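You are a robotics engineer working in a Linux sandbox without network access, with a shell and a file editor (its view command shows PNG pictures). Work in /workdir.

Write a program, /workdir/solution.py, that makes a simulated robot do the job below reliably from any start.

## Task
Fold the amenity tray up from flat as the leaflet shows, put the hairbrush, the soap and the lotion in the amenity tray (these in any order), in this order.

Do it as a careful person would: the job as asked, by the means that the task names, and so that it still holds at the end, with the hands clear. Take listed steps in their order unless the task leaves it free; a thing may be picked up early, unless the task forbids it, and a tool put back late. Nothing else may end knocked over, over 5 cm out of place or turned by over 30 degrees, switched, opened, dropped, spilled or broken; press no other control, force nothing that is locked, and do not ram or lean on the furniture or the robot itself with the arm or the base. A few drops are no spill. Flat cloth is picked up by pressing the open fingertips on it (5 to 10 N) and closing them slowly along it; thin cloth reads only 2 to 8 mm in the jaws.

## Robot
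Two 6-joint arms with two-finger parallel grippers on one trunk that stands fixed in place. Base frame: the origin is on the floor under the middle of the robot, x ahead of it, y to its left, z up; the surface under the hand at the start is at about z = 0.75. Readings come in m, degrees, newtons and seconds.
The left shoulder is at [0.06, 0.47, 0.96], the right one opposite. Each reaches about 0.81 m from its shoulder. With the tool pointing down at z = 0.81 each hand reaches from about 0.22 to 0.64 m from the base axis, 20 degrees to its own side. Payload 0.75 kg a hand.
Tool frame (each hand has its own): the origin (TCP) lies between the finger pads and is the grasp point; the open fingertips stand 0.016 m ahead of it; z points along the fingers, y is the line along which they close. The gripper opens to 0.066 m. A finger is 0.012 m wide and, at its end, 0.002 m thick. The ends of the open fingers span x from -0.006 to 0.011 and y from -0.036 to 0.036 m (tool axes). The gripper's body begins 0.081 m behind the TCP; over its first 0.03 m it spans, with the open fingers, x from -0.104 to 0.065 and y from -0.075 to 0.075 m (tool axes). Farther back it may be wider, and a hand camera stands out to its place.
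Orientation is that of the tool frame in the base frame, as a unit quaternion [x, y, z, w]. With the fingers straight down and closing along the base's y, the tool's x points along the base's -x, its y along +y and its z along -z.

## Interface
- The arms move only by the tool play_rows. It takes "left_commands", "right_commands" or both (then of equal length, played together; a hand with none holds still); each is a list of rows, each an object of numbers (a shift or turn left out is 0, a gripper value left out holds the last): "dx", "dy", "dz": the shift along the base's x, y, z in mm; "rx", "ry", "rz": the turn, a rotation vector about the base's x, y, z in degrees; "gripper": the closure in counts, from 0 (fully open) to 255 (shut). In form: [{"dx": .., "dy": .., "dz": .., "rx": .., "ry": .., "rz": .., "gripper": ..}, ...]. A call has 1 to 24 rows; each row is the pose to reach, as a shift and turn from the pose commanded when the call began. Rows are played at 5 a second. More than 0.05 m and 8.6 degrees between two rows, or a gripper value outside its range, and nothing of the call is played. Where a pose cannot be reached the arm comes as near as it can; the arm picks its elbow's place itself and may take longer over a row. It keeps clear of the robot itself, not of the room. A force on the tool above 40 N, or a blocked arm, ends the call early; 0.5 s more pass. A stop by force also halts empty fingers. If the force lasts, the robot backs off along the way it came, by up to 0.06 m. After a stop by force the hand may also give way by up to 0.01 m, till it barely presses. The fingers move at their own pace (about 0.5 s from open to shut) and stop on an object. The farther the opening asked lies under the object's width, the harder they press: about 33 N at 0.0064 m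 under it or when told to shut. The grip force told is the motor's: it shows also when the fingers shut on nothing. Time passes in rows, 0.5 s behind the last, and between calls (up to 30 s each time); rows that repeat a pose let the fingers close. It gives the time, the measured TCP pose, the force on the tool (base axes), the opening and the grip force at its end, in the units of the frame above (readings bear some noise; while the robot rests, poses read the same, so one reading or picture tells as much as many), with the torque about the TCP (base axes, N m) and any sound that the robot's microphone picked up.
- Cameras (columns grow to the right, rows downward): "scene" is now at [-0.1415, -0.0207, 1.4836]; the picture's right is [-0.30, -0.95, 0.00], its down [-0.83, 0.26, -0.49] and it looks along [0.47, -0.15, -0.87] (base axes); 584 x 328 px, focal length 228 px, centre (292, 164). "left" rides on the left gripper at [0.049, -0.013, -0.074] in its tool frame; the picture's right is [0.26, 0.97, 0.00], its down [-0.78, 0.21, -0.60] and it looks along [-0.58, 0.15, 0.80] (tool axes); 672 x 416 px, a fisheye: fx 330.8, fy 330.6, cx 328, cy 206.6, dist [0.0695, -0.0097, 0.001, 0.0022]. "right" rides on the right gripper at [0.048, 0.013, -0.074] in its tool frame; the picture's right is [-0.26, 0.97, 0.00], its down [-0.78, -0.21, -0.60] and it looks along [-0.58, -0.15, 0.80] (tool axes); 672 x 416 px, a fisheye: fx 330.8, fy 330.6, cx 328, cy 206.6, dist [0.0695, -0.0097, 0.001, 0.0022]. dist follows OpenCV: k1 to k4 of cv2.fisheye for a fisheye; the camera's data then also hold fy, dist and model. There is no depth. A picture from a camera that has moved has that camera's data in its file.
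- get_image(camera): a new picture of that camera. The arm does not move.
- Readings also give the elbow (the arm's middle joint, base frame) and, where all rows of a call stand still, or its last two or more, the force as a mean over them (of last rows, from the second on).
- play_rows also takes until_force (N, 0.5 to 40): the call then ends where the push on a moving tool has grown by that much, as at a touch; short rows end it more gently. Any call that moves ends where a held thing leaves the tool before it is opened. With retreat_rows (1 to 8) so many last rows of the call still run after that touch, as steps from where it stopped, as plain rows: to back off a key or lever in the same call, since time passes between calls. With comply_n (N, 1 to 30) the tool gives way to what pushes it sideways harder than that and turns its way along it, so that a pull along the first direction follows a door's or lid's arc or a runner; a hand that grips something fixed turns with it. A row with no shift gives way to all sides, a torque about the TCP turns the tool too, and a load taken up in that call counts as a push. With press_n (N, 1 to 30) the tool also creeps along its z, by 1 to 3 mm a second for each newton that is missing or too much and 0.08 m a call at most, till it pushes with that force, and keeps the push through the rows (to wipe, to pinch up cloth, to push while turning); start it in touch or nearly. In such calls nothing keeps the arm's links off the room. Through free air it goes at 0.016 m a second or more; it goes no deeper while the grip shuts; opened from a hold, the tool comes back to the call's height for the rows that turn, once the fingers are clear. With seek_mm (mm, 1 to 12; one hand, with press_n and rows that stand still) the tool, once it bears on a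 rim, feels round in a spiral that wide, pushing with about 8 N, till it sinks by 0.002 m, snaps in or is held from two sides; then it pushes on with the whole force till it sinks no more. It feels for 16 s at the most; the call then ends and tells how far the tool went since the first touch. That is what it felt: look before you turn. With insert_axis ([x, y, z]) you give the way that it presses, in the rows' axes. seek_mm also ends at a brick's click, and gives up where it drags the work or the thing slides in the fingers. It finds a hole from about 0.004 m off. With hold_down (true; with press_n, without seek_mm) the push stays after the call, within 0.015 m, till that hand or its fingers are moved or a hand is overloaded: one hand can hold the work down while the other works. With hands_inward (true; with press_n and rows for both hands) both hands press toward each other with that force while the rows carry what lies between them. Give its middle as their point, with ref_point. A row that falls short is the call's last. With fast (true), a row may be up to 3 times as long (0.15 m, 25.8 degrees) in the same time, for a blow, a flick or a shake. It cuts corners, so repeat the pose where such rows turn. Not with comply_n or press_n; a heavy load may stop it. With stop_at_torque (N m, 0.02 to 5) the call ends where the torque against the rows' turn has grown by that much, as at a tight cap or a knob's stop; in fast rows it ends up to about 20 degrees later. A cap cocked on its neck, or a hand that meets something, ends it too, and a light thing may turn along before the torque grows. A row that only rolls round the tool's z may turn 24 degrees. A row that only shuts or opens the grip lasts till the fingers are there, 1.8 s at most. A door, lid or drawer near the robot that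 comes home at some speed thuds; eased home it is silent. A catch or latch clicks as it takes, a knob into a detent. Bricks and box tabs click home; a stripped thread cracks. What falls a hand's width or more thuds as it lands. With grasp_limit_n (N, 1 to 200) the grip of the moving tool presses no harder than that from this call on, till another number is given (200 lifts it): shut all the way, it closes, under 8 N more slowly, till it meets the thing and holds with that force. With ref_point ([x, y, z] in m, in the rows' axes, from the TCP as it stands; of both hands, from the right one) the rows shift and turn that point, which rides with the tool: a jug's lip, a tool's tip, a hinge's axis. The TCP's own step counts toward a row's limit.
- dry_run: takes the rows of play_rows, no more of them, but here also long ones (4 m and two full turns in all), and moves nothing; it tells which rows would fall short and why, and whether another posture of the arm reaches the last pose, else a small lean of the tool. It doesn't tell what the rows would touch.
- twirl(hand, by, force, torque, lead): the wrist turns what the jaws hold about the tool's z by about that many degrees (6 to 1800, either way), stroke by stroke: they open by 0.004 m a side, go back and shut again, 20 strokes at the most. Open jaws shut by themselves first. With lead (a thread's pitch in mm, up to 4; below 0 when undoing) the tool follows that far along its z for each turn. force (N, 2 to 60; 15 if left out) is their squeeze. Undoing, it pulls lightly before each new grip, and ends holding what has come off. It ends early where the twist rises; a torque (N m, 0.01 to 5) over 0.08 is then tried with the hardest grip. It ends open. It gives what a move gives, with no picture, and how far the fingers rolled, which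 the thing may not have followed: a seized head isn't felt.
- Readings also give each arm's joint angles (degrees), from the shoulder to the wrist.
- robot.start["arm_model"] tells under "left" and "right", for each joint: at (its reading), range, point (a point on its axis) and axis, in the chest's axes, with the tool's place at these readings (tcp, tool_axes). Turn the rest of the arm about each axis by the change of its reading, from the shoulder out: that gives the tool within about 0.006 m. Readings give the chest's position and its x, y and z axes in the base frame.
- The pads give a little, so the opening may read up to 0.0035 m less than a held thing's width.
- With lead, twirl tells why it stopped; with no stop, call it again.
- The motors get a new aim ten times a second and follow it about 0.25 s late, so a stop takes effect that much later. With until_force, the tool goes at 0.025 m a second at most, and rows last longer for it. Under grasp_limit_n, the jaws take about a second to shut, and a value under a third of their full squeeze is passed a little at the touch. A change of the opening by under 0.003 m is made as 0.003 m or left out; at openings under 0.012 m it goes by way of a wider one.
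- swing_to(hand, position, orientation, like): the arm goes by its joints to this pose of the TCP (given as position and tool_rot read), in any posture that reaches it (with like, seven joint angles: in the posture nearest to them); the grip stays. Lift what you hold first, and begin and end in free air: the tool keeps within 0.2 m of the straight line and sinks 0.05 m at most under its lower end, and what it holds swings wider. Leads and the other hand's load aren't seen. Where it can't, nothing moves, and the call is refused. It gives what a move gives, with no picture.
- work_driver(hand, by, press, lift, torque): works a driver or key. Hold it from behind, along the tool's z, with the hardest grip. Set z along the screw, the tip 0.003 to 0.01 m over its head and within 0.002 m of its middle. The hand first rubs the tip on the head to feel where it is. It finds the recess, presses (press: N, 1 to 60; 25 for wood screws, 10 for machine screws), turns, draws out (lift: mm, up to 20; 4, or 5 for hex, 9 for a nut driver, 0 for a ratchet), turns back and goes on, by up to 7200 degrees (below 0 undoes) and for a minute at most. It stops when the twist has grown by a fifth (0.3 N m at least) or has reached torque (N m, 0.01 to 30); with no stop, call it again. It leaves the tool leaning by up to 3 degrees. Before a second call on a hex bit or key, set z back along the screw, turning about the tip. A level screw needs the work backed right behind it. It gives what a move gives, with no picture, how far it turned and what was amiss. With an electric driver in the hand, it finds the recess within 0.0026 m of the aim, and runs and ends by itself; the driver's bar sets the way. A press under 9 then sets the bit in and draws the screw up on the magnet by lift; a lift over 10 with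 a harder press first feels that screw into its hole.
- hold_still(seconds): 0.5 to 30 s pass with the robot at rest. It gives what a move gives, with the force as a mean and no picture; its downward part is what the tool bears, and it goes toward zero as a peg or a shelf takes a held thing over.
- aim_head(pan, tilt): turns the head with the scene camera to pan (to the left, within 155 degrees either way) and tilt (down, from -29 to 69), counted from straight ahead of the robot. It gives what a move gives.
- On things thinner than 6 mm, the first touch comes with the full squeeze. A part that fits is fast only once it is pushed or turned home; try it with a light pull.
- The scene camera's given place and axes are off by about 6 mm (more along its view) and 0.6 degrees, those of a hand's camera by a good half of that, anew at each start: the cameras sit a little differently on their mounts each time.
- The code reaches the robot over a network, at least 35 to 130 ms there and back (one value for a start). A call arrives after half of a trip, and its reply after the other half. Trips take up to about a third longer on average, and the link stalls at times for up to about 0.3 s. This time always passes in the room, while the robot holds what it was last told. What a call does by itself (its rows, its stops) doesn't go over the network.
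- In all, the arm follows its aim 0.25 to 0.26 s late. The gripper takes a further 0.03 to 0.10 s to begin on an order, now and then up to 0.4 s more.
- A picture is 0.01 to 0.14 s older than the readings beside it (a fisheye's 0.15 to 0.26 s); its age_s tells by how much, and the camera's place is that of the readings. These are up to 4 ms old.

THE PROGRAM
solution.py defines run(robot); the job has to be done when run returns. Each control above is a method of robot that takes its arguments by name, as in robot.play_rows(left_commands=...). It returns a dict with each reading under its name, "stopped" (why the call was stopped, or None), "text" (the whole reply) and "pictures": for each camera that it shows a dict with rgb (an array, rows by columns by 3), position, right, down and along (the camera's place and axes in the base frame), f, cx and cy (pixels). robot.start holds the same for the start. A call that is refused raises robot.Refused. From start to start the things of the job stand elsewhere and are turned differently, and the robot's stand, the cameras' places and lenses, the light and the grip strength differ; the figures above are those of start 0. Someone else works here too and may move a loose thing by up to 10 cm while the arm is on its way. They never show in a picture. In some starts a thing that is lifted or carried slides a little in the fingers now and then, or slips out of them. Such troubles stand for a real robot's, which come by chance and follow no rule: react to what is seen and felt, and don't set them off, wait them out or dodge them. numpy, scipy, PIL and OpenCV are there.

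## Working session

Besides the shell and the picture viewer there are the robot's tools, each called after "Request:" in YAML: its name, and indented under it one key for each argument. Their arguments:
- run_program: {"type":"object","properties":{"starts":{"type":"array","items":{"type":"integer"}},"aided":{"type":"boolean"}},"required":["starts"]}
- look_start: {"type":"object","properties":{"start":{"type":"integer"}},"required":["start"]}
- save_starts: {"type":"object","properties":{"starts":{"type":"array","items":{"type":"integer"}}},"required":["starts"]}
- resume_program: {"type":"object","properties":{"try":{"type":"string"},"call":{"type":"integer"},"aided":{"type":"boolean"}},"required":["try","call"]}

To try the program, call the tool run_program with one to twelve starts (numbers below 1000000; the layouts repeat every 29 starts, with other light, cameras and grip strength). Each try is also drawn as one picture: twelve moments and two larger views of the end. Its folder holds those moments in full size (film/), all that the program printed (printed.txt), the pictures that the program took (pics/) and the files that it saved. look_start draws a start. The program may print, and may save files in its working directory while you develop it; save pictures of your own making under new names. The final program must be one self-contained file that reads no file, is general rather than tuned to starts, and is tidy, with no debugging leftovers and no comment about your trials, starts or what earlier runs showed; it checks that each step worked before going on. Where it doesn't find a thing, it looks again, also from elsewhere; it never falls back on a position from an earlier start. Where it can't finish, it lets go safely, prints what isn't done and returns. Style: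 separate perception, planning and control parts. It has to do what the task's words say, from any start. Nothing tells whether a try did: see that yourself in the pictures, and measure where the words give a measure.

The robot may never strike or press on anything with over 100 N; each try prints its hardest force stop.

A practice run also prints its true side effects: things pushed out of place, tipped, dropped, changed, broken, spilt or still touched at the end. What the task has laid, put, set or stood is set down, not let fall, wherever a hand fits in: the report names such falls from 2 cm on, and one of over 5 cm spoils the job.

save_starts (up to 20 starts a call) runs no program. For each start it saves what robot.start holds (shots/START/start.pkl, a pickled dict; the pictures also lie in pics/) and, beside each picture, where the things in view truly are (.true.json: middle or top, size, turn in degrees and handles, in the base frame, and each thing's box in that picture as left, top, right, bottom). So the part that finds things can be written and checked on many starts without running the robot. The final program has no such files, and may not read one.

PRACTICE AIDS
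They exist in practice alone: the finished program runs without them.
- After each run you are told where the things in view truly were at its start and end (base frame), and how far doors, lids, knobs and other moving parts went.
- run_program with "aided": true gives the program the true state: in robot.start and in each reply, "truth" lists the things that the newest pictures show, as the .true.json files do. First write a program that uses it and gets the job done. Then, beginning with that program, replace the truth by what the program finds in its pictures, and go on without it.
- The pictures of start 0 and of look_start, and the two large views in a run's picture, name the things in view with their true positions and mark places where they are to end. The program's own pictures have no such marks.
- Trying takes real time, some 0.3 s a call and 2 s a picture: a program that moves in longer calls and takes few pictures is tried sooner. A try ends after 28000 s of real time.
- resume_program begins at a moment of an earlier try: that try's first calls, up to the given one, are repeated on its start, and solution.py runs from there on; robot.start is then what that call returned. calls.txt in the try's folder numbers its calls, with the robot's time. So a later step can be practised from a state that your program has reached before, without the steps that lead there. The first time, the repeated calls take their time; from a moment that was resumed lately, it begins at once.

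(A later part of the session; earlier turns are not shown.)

```bash
cd /workdir; wc -c runs/076_start*/log.txt; cut -c1-210 runs/076_start1/log.txt | sed -n '8,200p' | grep -v "^  #.*heard" | head -70
```

```text
 9523 runs/076_start1/log.txt
 4899 runs/076_start13/log.txt
10336 runs/076_start18/log.txt
 8660 runs/076_start2/log.txt
 4807 runs/076_start21/log.txt
 5807 runs/076_start25/log.txt
 5486 runs/076_start3/log.txt
 7594 runs/076_start9/log.txt
57112 total
#115 sight 0.000 0.000 err [-0.7 -0.4] 0.1 T [411.0 130.4 77.6] W 12,0 |  W 12,-2
#126 stroke at [ 30. -59.] 0 from 0.0 to 38.0
#132 sight 0.000 0.000 err [-0.4 -0.2] 0.1 T [406.2 130.4 77.8] W 12,12 |  W 13,11
#143 stroke at [  0. -59.] 0 from 10.5 to 74.5
#149 sight 0.000 0.000 err [-0.5 -0.2] 0.2 T [397.4 133.1 77.9] W 12,34 |  W 10,33
#160 stroke at [30. 59.] 0 from 10.4 to 73.1
#167 sight 0.000 0.000 err [-0.6  0.2] 0.1 T [403.1 131.6 77.8] W 36,34 |  W 37,33
#179 stroke at [  0. -59.] 0 from 32.7 to 129.4
#185 sight 0.000 0.000 err [-0.9 -0.4] 0.2 T [387.4 133.5 77.8] W 35,72 |  W 36,72
#197 stroke at [60. 59.] -10 from 35.6 to 117.8
#203 sight 0.000 0.000 err [-0.9 -0.2] 0.0 T [392.7 133.3 78.0] W 71,72 |  W 72,71
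  #210 stopped in row 22 (left hand): the force on the tool passed its limit at 49 N (the readings are from after the stop); the commanded pose is now the measured one >> stopped in row 22 (left hand): the forc
#213 stroke at [  0. -59.] 0 from 71.2 to 71.2
#220 sight 0.000 0.000 err [-0.3 -0.1] 0.2 T [418.8 124.6 78.0] W 71,62 |  W 72,61
#232 stroke at [ 30. -59.] 0 from 60.5 to 150.0
#238 sight 0.000 0.000 err [-0.6  0. ] 0.2 T [419.4 123.5 78.1] W 62,88 +(e -0,-11 o 0,-0,nan) -(e -0,-11 o 0,-0,-0) |  W 63,88 +(e 0,-13 o 0,0,0) -(e 0,-12 o 0,0,0)
  #245 stopped in row 24 (left hand): the held thing left the tool; the commanded pose is now the measured one >> stopped in row 24 (left hand): the held thing left the tool; the commanded pose 
#250 stroke at [60. 59.] -10 from 63.1 to 150.0
#257 sight 0.000 0.000 err [-0.5 -0.8] 0.4 T [431.1 122.2 78.7] W 87,88 +(e -8,-11 o 0,-0,nan) -(e -8,-11 o 0,0,-0) |  W 87,88 +(e -8,-13 o 0,0,0) -(e -7,-12 o 0,0,0)
carry []  #265 tip 2,59,100 e -0,1,-1 F -1,-0,-1 w 33.9/34 G 0  W 87,88 +(e -8,-11 o 0,-0,nan) slid 1,0 
#271 sight 0.000 0.000 err [-0.8 -1.3] 0.3 T [383.1 75.1 64.9] W 87,88 +(e -8,-11 o 0,-0,nan) -(e -8,-11 o 0,0,-0) |  W 86,89 +(e -8,-13 o 0,0,0) -(e -7,-12 o 0,0,0)
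#282 stroke at [146.3   0. ] 0.0 from 0.0 to 37.3
#288 sight 0.000 0.000 err [-0.6 -1.5] 0.3 T [383.9 73.9 64.9] W 87,88 +(e -8,-11 o -0,0,nan) -(e -8,-11 o 0,0,-0) |  W 86,89 +(e -8,-13 o 0,0,6) -(e -7,-12 o 0,0,0)
hold_down []  #296 tip 125,60,99 e -1,1,1 F -1,-2,-1 w 66.0/66 G 0  W 87,88 +(e -8,nan o 0,0,9) slid 1,2 
  holder [-37.8   2.4   2. ] lean 30 F [-2.5 -4.5 18.3]
fold_ear [1]  #307 tip 92,28,98 e -0,-0,-1 F -0,-1,-2 w 24.9/25 G 0  W 87,88 +(e 82,-11 o 0,0,nan) slid 2,1 
fold_ear [-1]  #318 tip 94,-31,99 e 2,-3,-1 F 0,-1,-2 w 24.9/25 G 0  W 87,87 +(e 82,86 o 0,0,nan) slid 3,2 
raise_flap []  #325 tip 180,-1,125 e -0,-1,-1 F 1,-0,-2 w 49.9/50 G 0  W 86,87 +(e nan,86 o 52,55,12) slid 3,2 
roll_flap []  #331 tip 97,-3,17 e 3,-3,5 F 2,3,4 w 8.4/0 G 25  W 87,87 +(e 90,90 o 90,80,100) slid 3,2 
seat_flap []  #331 tip 97,-3,17 e 3,-3,5 F 2,3,4 w 8.4/0 G 25  W 87,87 +(e 90,90 o 90,80,100) slid 3,2 
press_ridge []  #342 tip 94,-1,92 e 1,-1,-0 F -0,-1,-2 w 56.4/56 G 0  W 88,88 +(e 90,90 o 89,92,88) slid 3,2 
#349 sight 0.000 0.000 0.000 err [-0.3 -1.5] -0.0 T [384.1 76.2 65.3] W 88,88 +(e 90,nan o 89,92,88) -(e -8,-11 o 0,0,-0) |  W 86,89 +(e 90,90 o 89,90,90) -(e -7,-12 o 0,0,0)
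carry []  #358 tip 0,59,100 e 0,-0,-1 F -0,-0,-1 w 33.9/34 G 0  W 89,88 +(e -11,-8 o 0,0,nan) slid 1,1 
#365 sight 0.000 0.003 err [-1.7 -2.6] 0.2 T [385.2 76.3 65.0] W 89,88 +(e -11,-8 o 0,0,nan) -(e 90,90 o 89,92,88) |  W 88,91 +(e -12,-7 o 0,0,0) -(e 90,90 o 90,90,90)
#376 stroke at [146.3   0. ] 0.0 from 0.0 to 38.7
#382 sight 0.000 0.002 err [-1.6 -2.6] 0.3 T [385.2 75.8 64.9] W 89,88 +(e -11,-8 o -0,0,nan) -(e 90,90 o 89,92,88) |  W 88,91 +(e -12,-7 o 0,0,5) -(e 90,90 o 90,90,90)
#393 stroke at [146.3   0. ] 0.0 from 0.0 to 38.2
#399 sight 0.000 0.002 err [-1.6 -2.7] 0.2 T [382.0 69.5 64.4] W 89,88 +(e -11,-8 o -0,1,nan) -(e 90,90 o 89,92,88) |  W 88,91 +(e -12,-7 o 0,0,11) -(e 90,90 o 90,90,90)
hold_down []  #406 tip 128,59,98 e 2,-0,-0 F -1,-3,-1 w 65.5/66 G 0  W 89,88 +(e -11,nan o 0,1,16) slid 3,3 
  holder [-18.6  20.    1.2] lean 35 F [-0.7 -2.9 17.6]
fold_ear [1]  #417 tip 93,29,99 e 0,0,-0 F 0,-0,-2 w 24.9/25 G 0  W 88,88 +(e 79,-8 o 0,1,nan) slid 1,7 
fold_ear [-1]  #428 tip 92,-29,97 e -0,-0,-2 F 0,-0,-1 w 24.9/25 G 0  W 88,88 +(e 79,87 o 0,1,nan) slid 1,2 
raise_flap []  #435 tip 179,-0,124 e -2,-0,-2 F -0,-1,-1 w 49.9/50 G 0  W 88,89 +(e 83,87 o nan,5,63) slid 1,2 
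#441 !! roll_flap the fingers did not close on the three layers of the end wall
#441 !! close_end the fingers did not close on the three layers of the end wall
backed off left
#445 !! back_off the robot refused a move (row 1 steps farther than a row can; nothing moved)
backed off right
backed off right
#459 sight 0.000 0.000 0.000 err [-1.2 -4.7] 0.5 T [371.0 47.7 59.5] W 88,88 +(e 84,87 o 47,nan,54) -(e 90,90 o 89,90,89) |  W 84,94 +(e 82,72 o 35,47,12) -(e 90,90 o 90,90,90)
carry []  #467 tip 0,60,102 e 2,-1,1 F 0,-1,-1 w 33.9/34 G 0  W 89,88 +(e 86,87 o 47,nan,54) slid 2,0 
#473 sight 0.002 0.007 err [-4.5 -2.6] 0.6 T [387.7 77.8 64.8] W 89,88 +(e 86,87 o 47,nan,54) -(e 90,90 o 89,90,89) |  W 88,91 +(e 82,72 o 35,47,12) -(e 90,90 o 90,90,90)
#478 !! confirm_tray the tray has moved
#478 !! hold_down the tray has moved
#478 !! hold_down the tray has moved
#478 !! close_end the tray has moved
backed off left
  #482 stopped in row 2 (right hand): the force on the tool passed its limit at 45 N (the readings are from after the stop); the commanded pose is now the measured one >> stopped in row 2 (right hand): the forc
#482 !! back_off a move was stopped (stopped in row 2 (right hand): the force on the tool passed its limit at 45 N (the readings are from after the stop); the commanded pose is now the measured one)
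backed off right
#495 sight 0.002 0.002 err [-0.8 -3.1] 0.1 T [394.0 105.3 65.8] W 89,88 +(e 86,87 o 46,nan,54) -(e 90,90 o 89,90,89) |  W 87,92 +(e 1,78 o 33,47,21) -(e 90,90 o 90,90,90)
carry []  #503 tip 0,56,93 e 4,1,-8 F 0,-1,-2 w 33.9/34 G 0  W 89,88 +(e 86,87 o 46,nan,54) slid -1,1 
#509 sight 0.003 0.010 err [-2.  -2.6] 0.4 T [382.7 80.3 65.2] W 89,88 +(e 86,87 o 46,nan,54) -(e 90,90 o 89,90,89) |  W 88,91 +(e 1,78 o 33,47,21) -(e 90,90 o 90,90,90)
hold_down []  #516 tip 130,63,92 e 4,4,-6 F 0,-3,-1 w 65.8/66 G 0  W 89,88 +(e 86,nan o 46,0,54) slid 2,3 
  holder [-37.1  22.9   2.3] lean 20 F [-1.6 -2.9 15. ]
#521 !! fold_ear the fingers did not close on an ear
#521 !! close_end the fingers did not close on an ear
backed off left
backed off right
#536 sight 0.000 0.000 0.005 err [-1.  -1.6] 0.3 T [384.7 72.9 63.2] W 88,88 +(e 79,87 o 24,nan,81) -(e 90,90 o 89,90,89) |  W 132,90 +(e 0,81 o 15,47,37) -(e 90,90 o 90,90,90)
```

```bash
cd /workdir; cut -c1-190 runs/076_start1/log.txt | tail -n +78 | head -20; echo ======; cut -c1-190 runs/076_start2/log.txt | awk '/stroke at \[146/{f=1} f' | head -62
```

```text
#536 sight 0.000 0.000 0.005 err [-1.  -1.6] 0.3 T [384.7 72.9 63.2] W 88,88 +(e 79,87 o 24,nan,81) -(e 90,90 o 89,90,89) |  W 132,90 +(e 0,81 o 15,47,37) -(e 90,90 o 90,90,90)
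hold_down []  #543 tip 130,62,91 e 4,3,-7 F -1,-2,-0 w 65.8/66 G 0  W 88,88 +(e 79,nan o 24,1,81) slid 1,1 
  holder [-36.    3.2   3. ] lean 30 F [-0.3  0.1 15.3]
#548 !! fold_ear the fingers did not close on an ear
#548 !! close_end the fingers did not close on an ear
backed off left
backed off right
#563 sight 0.005 0.006 0.008 err [-1.4 -1.5] 0.2 T [383.5 65.3 62.1] W 88,88 +(e 79,87 o 23,nan,84) -(e 90,90 o 89,91,89) |  W 146,90 +(e -0,80 o 14,36,49) -(e 90,90 o 90,90,90)
hold_down []  #569 tip 135,61,91 e 4,3,-7 F -1,-3,-1 w 65.8/66 G 0  W 88,88 +(e 79,nan o 23,1,84) slid 5,2 2
  holder [-38.1 -22.3   2.3] lean 20 F [ 1.2  2.7 16. ]
#574 !! fold_ear the fingers did not close on an ear
#574 !! close_end the fingers did not close on an ear
backed off left
backed off right
#588 sight 0.011 0.022 0.015 err [-1.2 -2.2] 0.7 T [378.2 58.8 60.9] W 88,88 +(e 79,87 o 13,nan,81) -(e 90,90 o 89,91,88) |  W 148,91 +(e -0,80 o 10,33,50) -(e 90,90 o 90,90,90)
hold_down []  #594 tip 130,63,92 e 4,4,-6 F -1,-2,-1 w 65.8/66 G 0  W 88,88 +(e 79,nan o 14,1,81) slid 1,2 
  holder [-38.1 -22.3   2.3] lean 20 F [ 0.1 -1.4 15.8]
#599 !! fold_ear the fingers did not close on an ear
#599 !! close_end the fingers did not close on an ear
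olution.py", line 2133, in experiment
======
#272 stroke at [146.3   0. ] 0.0 from 0.0 to 38.9
#278 sight 0.029 0.017 err [-0.9 -1.7] -0.2 T [404.7 122.7 71.8] W 88,94 +(e -13,-37 o -0,1,nan) -(e -13,-37 o 0,0,-0) |  W 86,96 +(e -13,-21 o 0,0,1) -(e -17,-39 o 0,0,0)
#289 stroke at [146.3   0. ] 0.0 from 0.0 to 37.5
#295 sight 0.024 0.017 err [-1.6 -1.9] -0.3 T [401.7 113.4 71.7] W 88,94 +(e -13,-37 o -0,0,nan) -(e -13,-37 o 0,0,-0) |  W 86,96 +(e -13,-21 o 0,0,9) -(e -17,-39 o 0,0,0)
hold_down []  #303 tip 126,58,100 e 2,1,1 F -0,-1,-0 w 65.5/66 G 0  W 88,94 +(e -13,nan o 0,0,20) slid 2,-3 
  holder [-37.8   2.4   2. ] lean 30 F [-0.5 -1.7 17.3]
fold_ear [1]  #314 tip 90,29,99 e -2,1,-0 F -0,-0,-2 w 25.2/25 G 0  W 88,94 +(e 84,-37 o 0,0,nan) slid -1,1 
fold_ear [-1]  #325 tip 94,-29,100 e 2,-1,1 F -0,0,-2 w 25.2/25 G 0  W 88,87 +(e 84,87 o 0,0,nan) slid 5,2 
raise_flap []  #332 tip 182,1,126 e 1,1,-0 F -1,1,-2 w 50.0/50 G 0  W 87,87 +(e 84,nan o 51,46,22) slid 5,2 
roll_flap []  #338 tip 99,-3,16 e 5,-3,4 F 4,5,7 w 8.5/0 G 16  W 86,87 +(e 90,90 o 90,72,108) slid 5,2 
  #343 heard: click, click >> 
seat_flap []  #343 tip 99,-3,14 e 5,-3,2 F -0,-4,-1 w 8.9/0 G 7  W 88,88 +(e 90,90 o 90,80,101) slid 5,2 
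press_ridge []  #354 tip 95,-0,93 e 2,-0,1 F 0,1,-2 w 55.9/56 G 0  W 88,88 +(e 90,90 o 89,89,90) slid 4,2 
#361 sight 0.005 0.005 0.005 err [ 0.4 -5.2] -0.9 T [401.4 114.5 72.6] W 88,88 +(e 90,nan o 89,89,90) -(e -13,-37 o 0,0,-0) |  W 86,96 +(e 90,90 o 90,90,90) -(e -17,-39 o 0,0,0)
carry []  #370 tip -1,59,102 e 0,1,1 F 1,-1,-2 w 34.0/34 G 0  W 90,88 +(e -37,-13 o 0,0,nan) slid 2,-1 
#377 sight 0.015 0.000 err [-0.4 -0.7] 0.6 T [406.3 127.8 72.3] W 90,88 +(e -37,-13 o 0,0,nan) -(e 90,90 o 89,89,90) |  W 90,90 +(e -39,-17 o 0,0,0) -(e 90,90 o 90,90,90)
#388 stroke at [146.3   0. ] 0.0 from 0.0 to 37.9
#394 sight 0.000 0.000 err [-0.5 -0.9] 0.5 T [404.4 122.6 72.1] W 90,88 +(e -37,-13 o -0,1,nan) -(e 90,90 o 89,89,90) |  W 90,90 +(e -39,-17 o 0,0,9) -(e 90,90 o 90,90,90)
hold_down []  #401 tip 125,58,98 e 0,1,-0 F -1,-2,-0 w 65.9/66 G 0  W 90,88 +(e -37,nan o 0,1,9) slid 1,-4 
  holder [-18.6  20.    1.2] lean 35 F [-0.3 -2.8 15. ]
#404 !! confirm_tray the tray has moved
#404 !! fold_ear the tray has moved
#404 !! close_end the tray has moved
backed off left
#408 !! back_off the robot refused a move (row 1 steps farther than a row can; nothing moved)
backed off right
#412 !! back_off the robot refused a move (row 1 steps farther than a row can; nothing moved)
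#421 sight 0.000 1.000 0.000 err [-1.4 -1.2] 0.5 T [393.6 101.9 71.4] W 89,88 +(e -37,-13 o 0,1,nan) -(e 90,90 o 89,89,90) |  W 89,90 +(e -36,-14 o -3,18,-8) -(e 90,90 o 90,90,90)
#432 stroke at [146.3   0. ] 0.0 from 0.0 to 37.9
#438 sight 0.000 0.001 err [-1.1 -1.5] 0.4 T [390.8 96.7 71.2] W 89,88 +(e -37,-13 o -0,1,nan) -(e 90,90 o 89,89,90) |  W 89,90 +(e -36,-14 o -3,18,-0) -(e 90,90 o 90,90,90)
#449 stroke at [146.3   0. ] 0.0 from 0.0 to 34.8
#455 sight 0.000 0.000 err [-1.1 -1.8] 0.4 T [388.8 87.1 71.2] W 89,88 +(e -37,-13 o -0,0,nan) -(e 90,90 o 89,89,90) |  W 89,90 +(e -36,-14 o -3,18,5) -(e 90,90 o 90,90,90)
#466 stroke at [146.3   0. ] 0.0 from 0.0 to 39.3
#472 sight 0.000 0.001 err [-1.  -1.8] 0.4 T [389.2 86.9 71.0] W 89,88 +(e -37,-13 o -0,1,nan) -(e 90,90 o 89,89,90) |  W 89,90 +(e -36,-14 o -3,18,9) -(e 90,90 o 90,90,90)
hold_down []  #479 tip 125,58,99 e 1,2,1 F -1,-2,-1 w 65.9/66 G 0  W 89,88 +(e -37,nan o 0,1,30) slid 0,-4 
  holder [-37.1  22.9   2.3] lean 20 F [0.2 0.2 2. ]
#482 !! confirm_tray the tray has moved
#482 !! fold_ear the tray has moved
#482 !! close_end the tray has moved
backed off left
backed off right
#497 sight 0.000 1.000 0.000 err [-1.4 -1.5] 0.3 T [388.3 86.6 70.9] W 89,88 +(e -37,-13 o 0,1,nan) -(e 90,90 o 89,89,90) |  W 89,90 +(e -36,-14 o -2,11,16) -(e 90,90 o 90,90,90)
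hold_down []  #504 tip 126,59,100 e -0,0,2 F -1,-3,-1 w 65.9/66 G 0  W 89,88 +(e -37,nan o 0,1,30) slid 1,2 
  holder [-37.1  22.9   2.3] lean 20 F [0.5 1.4 1.7]
fold_ear [1]  #515 tip 92,29,98 e -0,0,-1 F 0,1,-1 w 25.2/25 G 0  W 88,88 +(e 81,nan o 0,1,30) slid -1,2 
fold_ear [-1]  #526 tip 95,-29,98 e 2,-0,-1 F -0,0,-2 w 25.2/25 G 0  W 88,88 +(e 81,84 o 0,1,nan) slid 1,-3 
raise_flap []  #533 tip 182,1,125 e 1,1,-1 F 1,1,-2 w 50.0/50 G 0  W 88,88 +(e 83,nan o 37,2,64) slid 1,-3 
#539 !! roll_flap the fingers did not close on the three layers of the end wall
#539 !! close_end the fingers did not close on the three layers of the end wall
backed off left
backed off right
#553 sight 0.000 0.000 0.001 err [-1.4 -1.8] 0.5 T [388.5 75.6 68.7] W 89,88 +(e 81,84 o 25,nan,91) -(e 90,90 o 89,89,90) |  W 89,90 +(e 79,78 o 18,46,53) -(e 90,90 o 90,90,90)
#558 !! confirm_tray the tray has moved
#558 !! hold_down the tray has moved
#558 !! hold_down the tray has moved
#558 !! close_end the tray has moved
backed off left
#570 sight 1.000 0.001 err [-1.8 -1.9] 0.4 T [388.5 75.6 68.7] W 89,88 +(e 81,84 o 25,nan,91) -(e 90,90 o 89,89,90) |  W 88,90 +(e 79,74 o 18,42,56) -(e 90,90 o 90,90,90)
#575 !! confirm_tray the tray has moved
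#575 !! hold_down the tray has moved
#575 !! hold_down the tray has moved
#575 !! close_end the tray has moved
```

```bash
cd /workdir; cat dev/p2_tray.py dev/p3_perception.py
```

```text
# ======================================================================================
# Models of the tray and the toiletries
# ======================================================================================
# The tray's frame lies on the table under the middle of its floor, with x along its length.

CARD = 3.0
WALL_HINGE, WALL_EDGE = 59.0, 107.2
EAR_HINGE, EAR_EDGE = 95.0, 150.3
OUTER_HINGE, TOP_HINGE, INNER_HINGE, INNER_EDGE = 98.3, 146.3, 153.2, 199.8
WALL_WIDTH, FLAP_WIDTH = WALL_EDGE - WALL_HINGE, INNER_EDGE - TOP_HINGE
RIM_HEIGHT = 52.0


@dataclass
class Panel:
    parent: object
    hinge: np.ndarray
    outward: np.ndarray
    outline: np.ndarray


def blank_panels():
    """The panels of the flat blank, each after the one that it hangs on."""
    def mirrored(half):
        return np.array(half + [(x, -y) for x, y in half[::-1]])

    def hinge(x, y):
        return vec(x, y, CARD / 2)

    wall = np.array([(-EAR_HINGE, WALL_HINGE), (-EAR_HINGE, WALL_EDGE),
                     (EAR_HINGE, WALL_EDGE), (EAR_HINGE, WALL_HINGE)])
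    ear = np.array([(EAR_HINGE, 63), (EAR_HINGE, 105.2), (125.1, 103.3),
                    (EAR_EDGE, 89.3), (EAR_EDGE, 67), (144, 63)])
    outer = mirrored([(OUTER_HINGE, 60.3), (142, 60.3), (TOP_HINGE, 56.7)])
    top = mirrored([(TOP_HINGE, 56.7), (INNER_HINGE, 56.3)])
    inner = mirrored([(INNER_HINGE, 56.3), (INNER_EDGE, 53.4)])
    panels = {"floor": Panel(None, None, None, mirrored([(-OUTER_HINGE, WALL_HINGE), (OUTER_HINGE, WALL_HINGE)]))}
    for side in SIDES:
        panels["wall", side] = Panel("floor", hinge(0, side * WALL_HINGE), side * Y, wall * (1, side))
        for end in SIDES:
            panels["ear", end, side] = Panel(("wall", side), hinge(end * EAR_HINGE, 0), end * X, ear * (end, side))
    for end in SIDES:
        panels["outer", end] = Panel("floor", hinge(end * OUTER_HINGE, 0), end * X, outer * (end, 1))
        panels["top", end] = Panel(("outer", end), hinge(end * TOP_HINGE, 0), end * X, top * (end, 1))
        panels["inner", end] = Panel(("top", end), hinge(end * INNER_HINGE, 0), end * X, inner * (end, 1))
    return panels


PANELS = blank_panels()
CREASES = list(PANELS)[1:]


def rim_samples():
    """Points along the flat blank's cut edges, the edges' outward normals and the faces' normals."""
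    samples = []
    for panel in PANELS.values():
        middle = panel.outline.mean(axis=0)
        for a, b in zip(panel.outline, np.roll(panel.outline, -1, axis=0)):
            length, along = np.linalg.norm(b - a), unit(b - a)
            normal = vec(-along[1], along[0])
            normal *= np.sign(normal @ (a - middle))
            for x, y in a + np.arange(4, length - 3.5, 3.0)[:, None] * along:
                if not (abs(x) > INNER_EDGE - 1 and 17 < abs(y) < 46):
                    samples += [(x, y, 0, *normal, 0, -1), (x, y, CARD, *normal, 0, 1)]
    table = np.array(samples)
    return table[:, :3], table[:, 3:6], table[:, 6:] * Z


RIM_PLACE, RIM_OUTWARD, RIM_FACE = rim_samples()
PRISMS = {name: np.array([(x, y, z) for z in (0, CARD) for x, y in panel.outline]) for name, panel in PANELS.items()}
BORDERS = {name: points_along(np.array([(x, y, CARD / 2) for x, y in panel.outline]), 5)
           for name, panel in PANELS.items()}


@dataclass
class Tray:
    """Where the tray lies and how far each crease is folded."""
    pose: Pose
    folds: dict = field(default_factory=lambda: dict.fromkeys(CREASES, 0.0))
    name = "amenity tray"
    colours = ("teal",)
    radius = 210.0

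    def panel_poses(self):
        poses = {"floor": self.pose}
        for name in CREASES:
            panel = PANELS[name]
            axis = vec(panel.outward[1], -panel.outward[0], 0)
            poses[name] = poses[panel.parent] @ Pose.about(panel.hinge, axis * self.folds[name])
        return poses

    def solids(self):
        return [pose(PRISMS[name]) for name, pose in self.panel_poses().items()]

    def skin(self, without=()):
        """Points along the panels' borders."""
        return np.vstack([pose(BORDERS[name]) for name, pose in self.panel_poses().items() if name not in without])

    def at(self, pose):
        return Tray(pose, self.folds)

    def with_folds(self, changes):
        return Tray(self.pose, {**self.folds, **changes})

    def varied(self, step, folds):
        return Tray(self.pose.nudged(step), {name: angle + folds.get(name, 0) for name, angle in self.folds.items()})

    def reversed(self):
        """The same tray with its frame turned half round."""
        return Tray(self.pose @ Pose.level(0, 0, 0, 180),
                    {(kind, *(-sign for sign in signs)): angle for (kind, *signs), angle in self.folds.items()})


def end_folds(end, outer, top, inner):
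    return {("outer", end): outer, ("top", end): top, ("inner", end): inner}


@dataclass
class Item:
    """One of the toiletries. Its frame lies at its middle, with x along its length and z up as it stands."""
    name: str
    colours: tuple
    size: np.ndarray
    round: bool
    pieces: list
    pose: Pose = field(default_factory=Pose)

    @staticmethod
    def carton(name, colour, *size):
        return Item(name, (colour,), vec(*size), False, [box_corners(*np.outer(size, (-0.5, 0.5)))])

    @staticmethod
    def bottle(name, colours, *profile):
        circle = np.column_stack([cosd(np.arange(0, 360, 20)), sind(np.arange(0, 360, 20))])
        size = vec(profile[0][0], profile[0][0], profile[-1][1])
        rings = [np.column_stack([circle * width / 2, np.full(len(circle), z - size[2] / 2)]) for width, z in profile]
        return Item(name, colours, size, True, [np.vstack(pair) for pair in zip(rings, rings[1:])])

    @property
    def radius(self):
        return np.linalg.norm(self.size) / 2

    @property
    def height(self):
        return np.ptp(np.vstack(self.solids())[:, 2])

    def solids(self):
        return [self.pose(piece) for piece in self.pieces]

    def skin(self):
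        if self.round:
            return np.vstack([np.linspace(*np.split(solid, 2), 8).reshape(-1, 3) for solid in self.solids()])
        return self.pose(box_skin(-self.size / 2, self.size / 2, 7))

    def at(self, pose):
        return replace(self, pose=pose)

    def varied(self, step, folds):
        return self.at(self.pose.nudged(step))


ITEMS = [Item.carton("hairbrush", "white", 130, 28, 20), Item.carton("soap", "pink", 60, 45, 22),
         Item.bottle("lotion", ("amber", "dark"), (32, 0), (32, 52), (22, 61), (22, 75))]



def on_table(thing, x=430.0, y=0.0, lift=0.0):
    """The thing as it would stand at some place on the table."""
    depth = 0 if isinstance(thing, Tray) else thing.size[2] / 2 + lift
    return thing.at(Pose(p=(x, y, TABLE + depth)))

# ======================================================================================
# Perception
# ======================================================================================

def reported_camera(picture):
    axes = np.column_stack([picture["right"], picture["down"], picture["along"]])
    return Pose(Rotation.from_matrix(axes).as_matrix(), np.array(picture["position"]) * 1000)


def sample(image, pixels, outside=np.nan):
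    return ndimage.map_coordinates(image, [pixels[..., 1], pixels[..., 0]], order=1, cval=outside, output=float)


class View:
    """A picture with its lens, its camera's pose and the parts of it that the robot hides."""

    def __init__(self, picture, camera):
        self.rgb = np.asarray(picture["rgb"])
        self.camera = camera
        self.focal = vec(picture["f"], picture.get("fy", picture["f"]))
        self.centre = vec(picture["cx"], picture["cy"])
        self.fisheye = np.array(picture["dist"]) if picture.get("model") == "fisheye" else None
        self.hidden = np.zeros(self.rgb.shape[:2], np.uint8)
        self.smooth = cv2.GaussianBlur(self.rgb.astype(np.float32), (0, 0), 0.7)
        red, green, blue = np.moveaxis(self.smooth + 6, 2, 0)
        self.teal = np.log((green + blue) / (2 * red))

    def table_colour(self):
        pixels = self.project(box_corners(np.arange(220, 700, 12), np.arange(-450, 560, 12), [TABLE]))
        colours = np.column_stack([sample(self.smooth[..., k], pixels, 0.0) for k in range(3)])
        colours = colours[colours[:, 1] > 0]
        if len(colours) < 50:
            colours = self.smooth[::8, ::8].reshape(-1, 3)
        warmth = np.log((colours[:, 0] + 6) / (colours[:, 2] + 6))
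        warm = colours[warmth >= min(0.11, np.percentile(warmth, 90) - 0.08)]
        return np.median(warm[warm[:, 1] >= np.percentile(warm[:, 1], 30)], axis=0)

    def radius_of(self, angle):
        if self.fisheye is None:
            return np.tan(np.minimum(angle, 1.45))
        return angle * np.polyval([*self.fisheye[::-1], 1], np.minimum(angle, 1.6) ** 2)

    def project(self, points, camera=None):
        camera = camera or self.camera
        local = (points - camera.p) @ camera.R
        off_axis = np.hypot(local[..., 0], local[..., 1]) + 1e-9
        scale = self.radius_of(np.arctan2(off_axis, local[..., 2])) / off_axis
        return local[..., :2] * scale[..., None] * self.focal + self.centre

    def paint(self, mask, solids, camera=None):
        """Draws convex solids, each given by its corners, into a mask."""
        for corners in solids:
            halfway = (corners[:, None] + corners[None]).reshape(-1, 3) / 2
            pixels = np.clip(self.project(halfway, camera), -3000, 3000)
            cv2.fillConvexPoly(mask, cv2.convexHull(np.round(pixels * 8).astype(np.int32)), 1, shift=3)
        return mask

    def hide(self, solids, margin):
        mask = self.paint(np.zeros_like(self.hidden), solids)
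        self.hidden |= cv2.dilate(mask, np.ones((2 * margin + 1,) * 2, np.uint8))


def image_normals(view, camera, points, along, outward):
    """Pixels of edge points and the edges' normals there, which point to the outward side."""
    pixels = view.project(points, camera)
    normals = unit(view.project(points + 0.1 * along, camera) - pixels)[:, ::-1] * (1, -1)
    side = np.sum((view.project(points + 0.1 * outward, camera) - pixels) * normals, axis=1)
    return pixels, normals * np.where(side < 0, -1, 1)[:, None]


def find_steps(channel, pixels, normals, reach, plausible):
    """Looks along each normal for a rise in a channel; gives where it is, and whether there is one.

    plausible(inner, outer) tells which pairs of pixels have the right colours for the edge's two sides.
    """
    span = 12
    offsets = np.arange(-reach - 3, reach + 3.1, 0.5)
    lines = pixels[:, None] + normals[:, None] * offsets[:, None]
    values = sample(channel, lines)
    rise = np.nan_to_num(values[:, 8:-4] - values[:, 4:-8]) * plausible(lines[:, :-span], lines[:, span:])
    rise *= 1 - 0.5 * np.abs(offsets[6:-6]) / reach
    best = rise.argmax(axis=1)
    profile = np.take_along_axis(values, best[:, None] + np.arange(span + 1), axis=1)
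    low, high = profile[:, :2].mean(axis=1), profile[:, -2:].mean(axis=1)
    share = (profile - low[:, None]) / np.maximum(high - low, 1)[:, None]
    offset = offsets[best + span] - 0.5 * (share.sum(axis=1) - 0.5)
    found = (rise.max(axis=1) > 3) & np.isfinite(offset)
    return pixels + normals * np.nan_to_num(offset)[:, None], found


@dataclass
class Edges:
    """Model points matched with edges in a picture."""
    which: np.ndarray
    pixels: np.ndarray
    normals: np.ndarray
    expected: int

    def misfit(self, pixels):
        return np.sum((pixels - self.pixels) * self.normals, axis=1)


def match_outline(view, blank, reach, camera):
    """Matches the flat blank's silhouette with the borders of the teal card in a picture."""
    place, outward, face = blank.pose(RIM_PLACE), RIM_OUTWARD @ blank.pose.R.T, RIM_FACE
    to_camera = camera.p - place
    contour = np.sum(outward * to_camera, axis=1) * np.sum(face * to_camera, axis=1) < 0
    pixels, normals = image_normals(view, camera, place, np.cross(face, outward), outward + face)
    covered = view.paint(view.hidden.copy(), blank.solids(), camera)
    for distance in (3, 5, 8):
        contour &= sample(covered, pixels + distance * normals, 1) < 0.5
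    which = np.flatnonzero(contour & (sample(view.hidden, pixels - 3 * normals, 1) < 0.5))
    red = view.smooth[..., 0]

    def plausible(inner, outer):
        card, beyond = sample(view.teal, inner), sample(view.teal, outer)
        return ((card > 0.3) & (card - beyond > 0.35) & (beyond < 0.3)
                & (sample(red, outer) > 1.8 * sample(red, inner)) & (sample(view.hidden, outer, 1) < 0.5))

    matched, found = find_steps(red, pixels[which], normals[which], reach, plausible)
    return Edges(which[found], matched[found], normals[which][found], len(which))


def robust_fit(misfit, start, spread, scale):
    """Minimises a robust misfit with a prior round zero; gives the result and the data's information."""
    x = np.array(start, float)
    for _ in range(3):
        residual = misfit(x)
        J = np.column_stack([(misfit(x + step) - residual) / 0.01 for step in 0.01 * np.eye(len(x))])
        step = np.zeros_like(x)
        for _ in range(8):
            weight = 1 / (scale ** 2 + (residual + J @ step) ** 2)
            information = J.T @ (J * weight[:, None])
            step = -np.linalg.solve(information + np.diag(spread ** -2.0), J.T @ (residual * weight) + x / spread ** 2)
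        x += step
    return x, information


def locate_camera(view, blank):
    """The camera's pose that fits a flat blank's outline, and its covariance; None if too little fits."""
    spread = vec(20, 20, 20, 4, 4, 4)
    x = np.zeros(6)
    for reach in (36, 24, 14, 8, 4, 3):
        edges = match_outline(view, blank, reach, view.camera.nudged(x))
        if len(edges.which) < 40:
            return None
        points = blank.pose(RIM_PLACE[edges.which])

        def misfit(step):
            return edges.misfit(view.project(points, view.camera.nudged(step)))

        x, information = robust_fit(misfit, x, spread, max(0.6, reach / 6))
    if np.sum(np.abs(misfit(x)) < 0.8) < max(40, 0.55 * edges.expected):
        return None
    return view.camera.nudged(x), np.linalg.inv(information + np.diag(spread ** -2.0))


def finger_samples(opening):
    """Points on the fingers' outlines as their own camera sees them, with directions along and outward."""
    rows = []
    for side, ((a, b, first, last), outward) in itertools.product(SIDES, zip(FINGER_EDGES, (X + Y, Z - Y, -X - Y))):
        a, b = np.array(a), np.array(b)
        for share in np.linspace(first, last, 10):
            rows.append(np.array([a + share * (b - a) + Y * opening / 2, unit(b - a), outward]) * (1, side, 1))
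    return np.moveaxis(np.array(rows), 1, 0)


def locate_mount(views, mount, opening):
    """The camera's pose on the gripper, from the outlines of the open fingers, and its covariance."""
    points, along, outward = finger_samples(opening)
    image = np.mean([view.smooth[..., 1] for view in views], axis=0)
    spread = vec(5, 5, 5, 0.5, 0.5, 0.5)
< truncated lines 344-380 >
...(s.covariance + np.diag(READING_NOISE ** 2)) for s in sightings]
    finger_weights = {hand: whitener(finger_fits[hand][1] + np.diag(READING_NOISE ** 2) / 4) for hand in hands}

    def unpack(x):
        arms = dict(zip(hands, x[:-3].reshape(len(hands), -1)))
        return ({hand: chains[hand].corrected(errors[:13]) for hand, errors in arms.items()},
                {hand: mounts[hand].nudged(errors[13:]) for hand, errors in arms.items()},
                blank.nudged(vec(x[-3], x[-2], 0, 0, 0, x[-1])))

    def misfit(x):
        chain, mount, true_blank = unpack(x)
        parts = [weight @ (chain[s.hand].pose(s.joints) @ mount[s.hand]).step_to(true_blank @ blank.inverse() @ s.camera)
                 for s, weight in zip(sightings, weights)]
        parts += [finger_weights[hand] @ mount[hand].step_to(finger_fits[hand][0]) for hand in hands]
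        return np.concatenate([*parts, x / spread])

    x = least_squares(misfit, np.zeros(len(spread)), x_scale=spread, max_nfev=5).x
    return unpack(least_squares(misfit, x, x_scale=spread, loss="soft_l1", f_scale=2.5, max_nfev=8).x)


def shades_of(rgb, table):
    """How far each pixel is of each colour that matters, judged against the table's colour."""
    relative = np.log((rgb + 6) / (table + 6)).astype(np.float32)
    light = relative[..., 1]
    red, blue = relative[..., 0] - light, relative[..., 2] - light
    dim = ramp(-light, 0.6, 0.9)
    teal = ramp(-red - 0.17 * dim, 0.25, 0.48) * ramp(-blue, -0.9, -0.7)
    grey = np.minimum(ramp(blue - red, 0.14, 0.3), ramp(-red, 0.02, 0.08)) * (1 - teal)
    return {"teal": teal,
            "white": grey * (1 - dim),
            "dark": np.maximum(grey * dim, ramp(-light, 1.5, 1.8) * (1 - teal)),
            "pink": np.minimum(ramp(blue + red, 0.18, 0.36), ramp(red, -0.04, 0.04)),
            "amber": ramp(red - blue, 0.14, 0.32) * ramp(-blue, 0.05, 0.15),
            "bare": (np.abs(red - 0.03) < 0.14) * (blue < 0.13) * (blue > -0.5) * (light > -1.3)}


class Chart:
    """A picture redrawn on a level plane round a thing, and where it shows that thing's colours."""

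    def __init__(self, view, thing, half, cell):
        self.eye, self.cell, self.card = view.camera.p, cell, isinstance(thing, Tray)
        self.corner = thing.pose.p - vec(half, half, 0)
        count = 16 * int(np.ceil(half / cell / 8))
        columns, rows = np.meshgrid(np.arange(count) * cell, np.arange(count) * cell)
        points = self.corner + np.stack([columns, rows, 0 * rows], axis=-1)
        pixels = view.project(points).astype(np.float32)
        shades = shades_of(cv2.remap(view.smooth, pixels, None, cv2.INTER_LINEAR), view.table_colour())
        main, *others = (shades[colour] for colour in thing.colours)
        self.shown = np.minimum(main + sum(others) * self.patches(main, 26), 1)
        self.ground = np.maximum(shades["bare"], shades["teal"])
        veiled = self.shown > 0.5
        for colour in {"dark", "white", "pink", "amber"} - set(thing.colours):
            veiled |= self.patches(shades[colour], 0) > 0
        veiled = cv2.morphologyEx(veiled.astype(np.uint8), cv2.MORPH_CLOSE, self.disc(3.5)) * (self.shown <= 0.5)
        self.known = (cv2.remap(1 - view.hidden, pixels, None, cv2.INTER_NEAREST) * (1 - veiled)).astype(np.float32)

    def disc(self, radius):
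        return cv2.getStructuringElement(cv2.MORPH_ELLIPSE, (2 * int(round(radius / self.cell)) + 1,) * 2)

    def patches(self, shade, margin):
        """Where a colour covers more than a thin line, with a margin round it."""
        return cv2.dilate(cv2.morphologyEx((shade > 0.6).astype(np.uint8), cv2.MORPH_OPEN, self.disc(2)), self.disc(margin))

    def paint(self, solids):
        """The solids' silhouette; of card, whose cut edges are brown, only the faces toward the camera count."""
        mask = np.zeros(self.shown.shape, np.uint8)
        for corners in solids:
            if self.card:
                back, front = corners.reshape(2, -1, 3)
                corners = front if (front[0] - back[0]) @ (self.eye - front[0]) > 0 else back
            stretch = (self.eye[2] - self.corner[2]) / np.maximum(self.eye[2] - corners[:, 2:], 8)
            cells = (self.eye + (corners - self.eye) * stretch - self.corner)[:, :2] / self.cell
            cv2.fillConvexPoly(mask, cv2.convexHull(np.round(cells * 16).astype(np.int32)), 1, shift=4)
        return mask

    def soften(self, image, blur):
        """The known part of an image, blurred and thinned out so that its squares sum to an area."""
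        factor = 2 ** int(np.clip(np.log2(blur / self.cell), 0, 4))
        small = cv2.resize(image * self.known, None, fx=1 / factor, fy=1 / factor, interpolation=cv2.INTER_AREA)
        return cv2.GaussianBlur(small, (0, 0), blur / self.cell / factor).ravel() * self.cell * factor

    def misfit(self, solids):
        """The area in which the picture differs from the solids' silhouette."""
        return np.sum(np.abs(self.paint(solids) - self.shown) * self.known) * self.cell ** 2

    def agreement(self, thing):
        """The areas where the picture shows the thing as expected, and where it plainly does not."""
        mask = self.paint(thing.solids())
        known, shown = self.known > 0.5, self.shown > 0.5
        wrong = known & (shown != mask) & (cv2.dilate(mask, self.disc(14)) > 0)
        wrong = cv2.morphologyEx(wrong.astype(np.uint8), cv2.MORPH_OPEN, self.disc(2.5))
        return vec(np.sum(known & shown & (mask > 0)), wrong.sum()) * self.cell ** 2


def fit_silhouette(charts, thing, play, loose=None):
    """Moves a thing, and bends its loose creases, until its silhouettes fit.

    play is how far its six coordinates may be off, loose the same for creases by their names.
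    """
    loose = loose or {}
    spread = np.r_[play, list(loose.values())]
    free = np.flatnonzero(spread)
    grain = np.r_[1, 1, 2, np.full(3, 80 / thing.radius), np.full(len(loose), 1.5)]
    x = np.zeros(len(spread))

    def varied(x):
        return thing.varied(x[:6], dict(zip(loose, x[6:])))

    def drawn(x, blur):
        solids = varied(x).solids()
        return np.concatenate([chart.soften(chart.paint(solids), blur) for chart in charts])

    for blur in (7, 7, 7, 4, 4, 2.5, 2.5, 1.6, 1.6):
        residual = drawn(x, blur) - np.concatenate([chart.soften(chart.shown, blur) for chart in charts])
        steps = np.diag(grain * blur / 2)[free]
        J = np.column_stack([(drawn(x + step, blur) - drawn(x - step, blur)) / (2 * step.max()) for step in steps])
        weight, prior = 0.9 / blur, spread[free] ** -2.0
        change = np.linalg.solve(weight * J.T @ J + np.diag(prior), weight * J.T @ residual + prior * x[free])
        x[free] -= change / max(1.0, np.abs(change / grain[free]).max() / (3 * blur))
    return varied(x)


def search(chart, guesses, swing, count=1):
    """Slides each guess over a chart and turns it by up to swing; gives the best places, each with a score of up to 1."""
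    evidence = (2 * chart.shown - 1) * chart.known
    clutter = np.maximum(chart.shown, 0.4 * (1 - chart.ground))
    found = []
    for guess in guesses:
        for yaw in np.arange(-swing, swing + 1, 6 if guess.radius > 100 else 12):
            turned = guess.at(guess.pose.nudged(vec(0, 0, 0, 0, 0, yaw)))
            mask = chart.paint(turned.solids())
            ring = cv2.dilate(mask, chart.disc(12)) - cv2.dilate(mask, chart.disc(4))
            left, top, width, height = cv2.boundingRect(mask | ring)
            inner, outer = (m[top:top + height, left:left + width].astype(np.float32) for m in (mask, ring))
            scores = (cv2.matchTemplate(evidence.astype(np.float32), inner / inner.sum(), cv2.TM_CCORR)
                      - cv2.matchTemplate(clutter.astype(np.float32), outer / outer.sum(), cv2.TM_CCORR))
            for _ in range(count):
                _, score, _, (column, row) = cv2.minMaxLoc(scores)
                found.append((score, turned.at(turned.pose.shifted(vec(column - left, row - top, 0) * chart.cell))))
                cv2.circle(scores, (column, row), int(guess.radius / chart.cell), -9, -1)
    best = []
    for score, thing in sorted(found, key=lambda pair: -pair[0]):
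        if all(np.linalg.norm(thing.pose.p - other.pose.p) > thing.radius for _, other in best):
            best.append((score, thing))
    return best[:count]


def disagreement(charts, thing):
    """The share of a thing's silhouettes that the pictures contradict; 1 where they hardly show it."""
    right, wrong = np.sum([chart.agreement(thing) for chart in charts], axis=0)
    return min(1.0, wrong / right) if right > 0.15 * thing.radius ** 2 else 1.0


def scan_folds(charts, tray, ranges):
    """Tries each crease over its range of angles; one that the pictures do not show stays as expected."""
    for name, (low, high) in ranges.items():
        expected = tray.folds[name]

        def cost(angle):
            solids = tray.with_folds({name: angle}).solids()
            return sum(chart.misfit(solids) for chart in charts) + 1.5 * abs(angle - expected)

        tray = tray.with_folds({name: min([expected, *np.arange(low, high + 1, 7.0)], key=cost)})
    return tray


def measure(views, guess, play, ranges=None):
    """Fits a thing to the pictures, with its creases free within some ranges; gives it and its disagreement."""
    charts = [Chart(view, guess, guess.radius + 45, 0.5 + guess.radius / 500) for view in views]
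    for _ in range(2 if ranges else 1):
        guess = fit_silhouette(charts, scan_folds(charts, guess, ranges or {}), play, dict.fromkeys(ranges or {}, 6.0))
    return guess, disagreement(charts, guess)


def candidates(view, guesses, reach, swing, count=1):
    """Scored places within some reach of the guesses where a picture may show the thing, the likeliest first."""
    first = guesses[0]
    cell = float(np.clip(reach / 120, 2, 4) if first.radius < 100 else 4)
    found = search(Chart(view, first, first.radius + reach, cell), guesses, swing, count)
    return [search(Chart(view, thing, thing.radius + 70, 1.5 + thing.radius / 140), [thing], 12)[0] for _, thing in found]


def find_blank(view, guess, reach):
    """The flat blank as one picture shows it, turned like the guess; None if it is not there."""
    _, rough = candidates(view, [guess], reach, 90)[0]
    blank, wrong = measure([view], rough, vec(15, 15, 0, 0, 0, 8))
    return blank if wrong < 0.25 else None


TRAY_PLAY, TRAY_NUDGE = vec(12, 12, 0, 0, 0, 6), vec(3, 3, 0, 0, 0, 1.5)
GOOD_FIT = 0.06
ANY_FOLDS = {name: {"wall": (0, 112), "ear": (-84, 98)}[name[0]] for name in CREASES if name[0] in ("wall", "ear")}


def find_tray(views, guess, place, ranges):
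    """The tray as it was or, failing that, somewhere near a place; gives it and its disagreement."""
    fit = measure(views, guess, TRAY_PLAY, ranges)
    if fit[1] > GOOD_FIT:
        _, moved = candidates(views[0], [guess.at(guess.pose.shifted(place - guess.pose.p))], 140, 66)[0]
        fit = min(fit, measure(views, moved, TRAY_PLAY, {**ANY_FOLDS, **(ranges or {})}), key=lambda pair: pair[1])
    return fit


def rides_along(views):
    """Whether the card looks the same from different poses of the hand."""
    one, other = views[0].teal > 0.5, views[-1].teal > 0.5
    return len(views) > 1 and one.mean() > 0.2 and np.sum(one & other) > 0.7 * np.sum(one | other)


def place_camera(view, blank):
    """Like locate_camera, for a camera whose pose is known only roughly."""
    _, apparent = candidates(view, [blank], 90, 18)[0]
    apparent, _ = measure([view], apparent, vec(15, 15, 15, 4, 4, 8))
    view.camera = blank.pose @ apparent.pose.inverse() @ view.camera
    return locate_camera(view, blank)


def find_cartons(view):
    """The hairbrush and the soap in a picture from the head; they lie near each other. None if they are not seen."""
    found = [candidates(view, [on_table(item, y=-150, lift=8)], 480, 90, 4) for item in ITEMS if not item.round]

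    def merit(pair):
        (score, one), (other_score, other) = pair
        return min(score, other_score) + (score + other_score) / 2 - max(0, np.linalg.norm(one.pose.p - other.pose.p) - 130) / 300

    pair = max(itertools.product(*found), key=merit)
    return [measure([view], item, vec(10, 10, 0, 0, 0, 10))[0] for _, item in pair] if merit(pair) > 0.4 else None


class Bench:
    """The table's front edge and what may stand on it, as far as one picture from the head tells."""
    CELL = 12.0

    def __init__(self, view, tray, items, headroom):
        """headroom is how high the place of the toiletries counts as taken."""
        free = shades_of(view.smooth, view.table_colour())["bare"].astype(np.uint8)
        known = np.zeros_like(free)
        for thing in (tray, *items):
            view.paint(known, thing.solids())
        free |= cv2.dilate(known, np.ones((11, 11), np.uint8))
        free = cv2.morphologyEx(free, cv2.MORPH_CLOSE, np.ones((3, 3), np.uint8))
        self.front = self.front_edge(view, np.vstack([thing.skin() for thing in (tray, *items)])[:, 0].min())

        xs, ys, zs = np.arange(self.front + 15, 900, self.CELL), np.arange(-560, 561, self.CELL), np.arange(0, 330, self.CELL)
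        grid = box_corners(xs, ys, zs + TABLE).reshape(len(xs), len(ys), len(zs), 3)
        filled = np.logical_and.accumulate(sample(free, view.project(grid), 1) < 0.5, axis=2)
        clutter = grid[filled & ~ndimage.binary_erosion(filled)]
        platform = box_corners([PLATFORM_FRONT], ys, np.arange(TABLE, PLATFORM_TOP, self.CELL))
        board = self.board_under(items)
        self.fixed = np.vstack([clutter, platform, *(board + Z * z for z in np.linspace(0, headroom, int(headroom / 30) + 1))])

    @staticmethod
    def front_edge(view, nearest):
        """Where the lit top ends on the robot's side of the nearest thing that lies on it."""
        xs = np.arange(nearest - 120, nearest + 100, 3.0)
        grid = box_corners(xs, np.arange(-350, 500, 10.0), [TABLE]).reshape(len(xs), -1, 3)
        profile = np.log(sample(view.smooth[..., 0], view.project(grid), 0.0) + 6)
        rise = np.median(profile[4:] - profile[:-4], axis=1)
        peaks = np.flatnonzero((rise > 0.08) & (rise == ndimage.maximum_filter1d(rise, 7)))
        return xs[peaks[-1] + 2] if len(peaks) else nearest

    @staticmethod
    def board_under(items):
        """Points on the board that the toiletries lie on, which has the table's colour."""
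        frame = max(items, key=lambda item: item.size[0]).pose
        local = frame.inverse()(np.vstack([item.skin() for item in items]))
        low, high = local.min(axis=0) - 22, local.max(axis=0) + 22
        points = frame(box_corners(*(np.linspace(low[k], high[k], 18) for k in range(2)), [0]))
        return points * (1, 1, 0) + Z * (TABLE + 8)

    def carries(self, pose):
        """Whether a tray's floor rests on the table at this pose."""
        return pose.p[0] > self.front + 55 and pose(PRISMS["floor"])[:, 0].min() > self.front - 12
```

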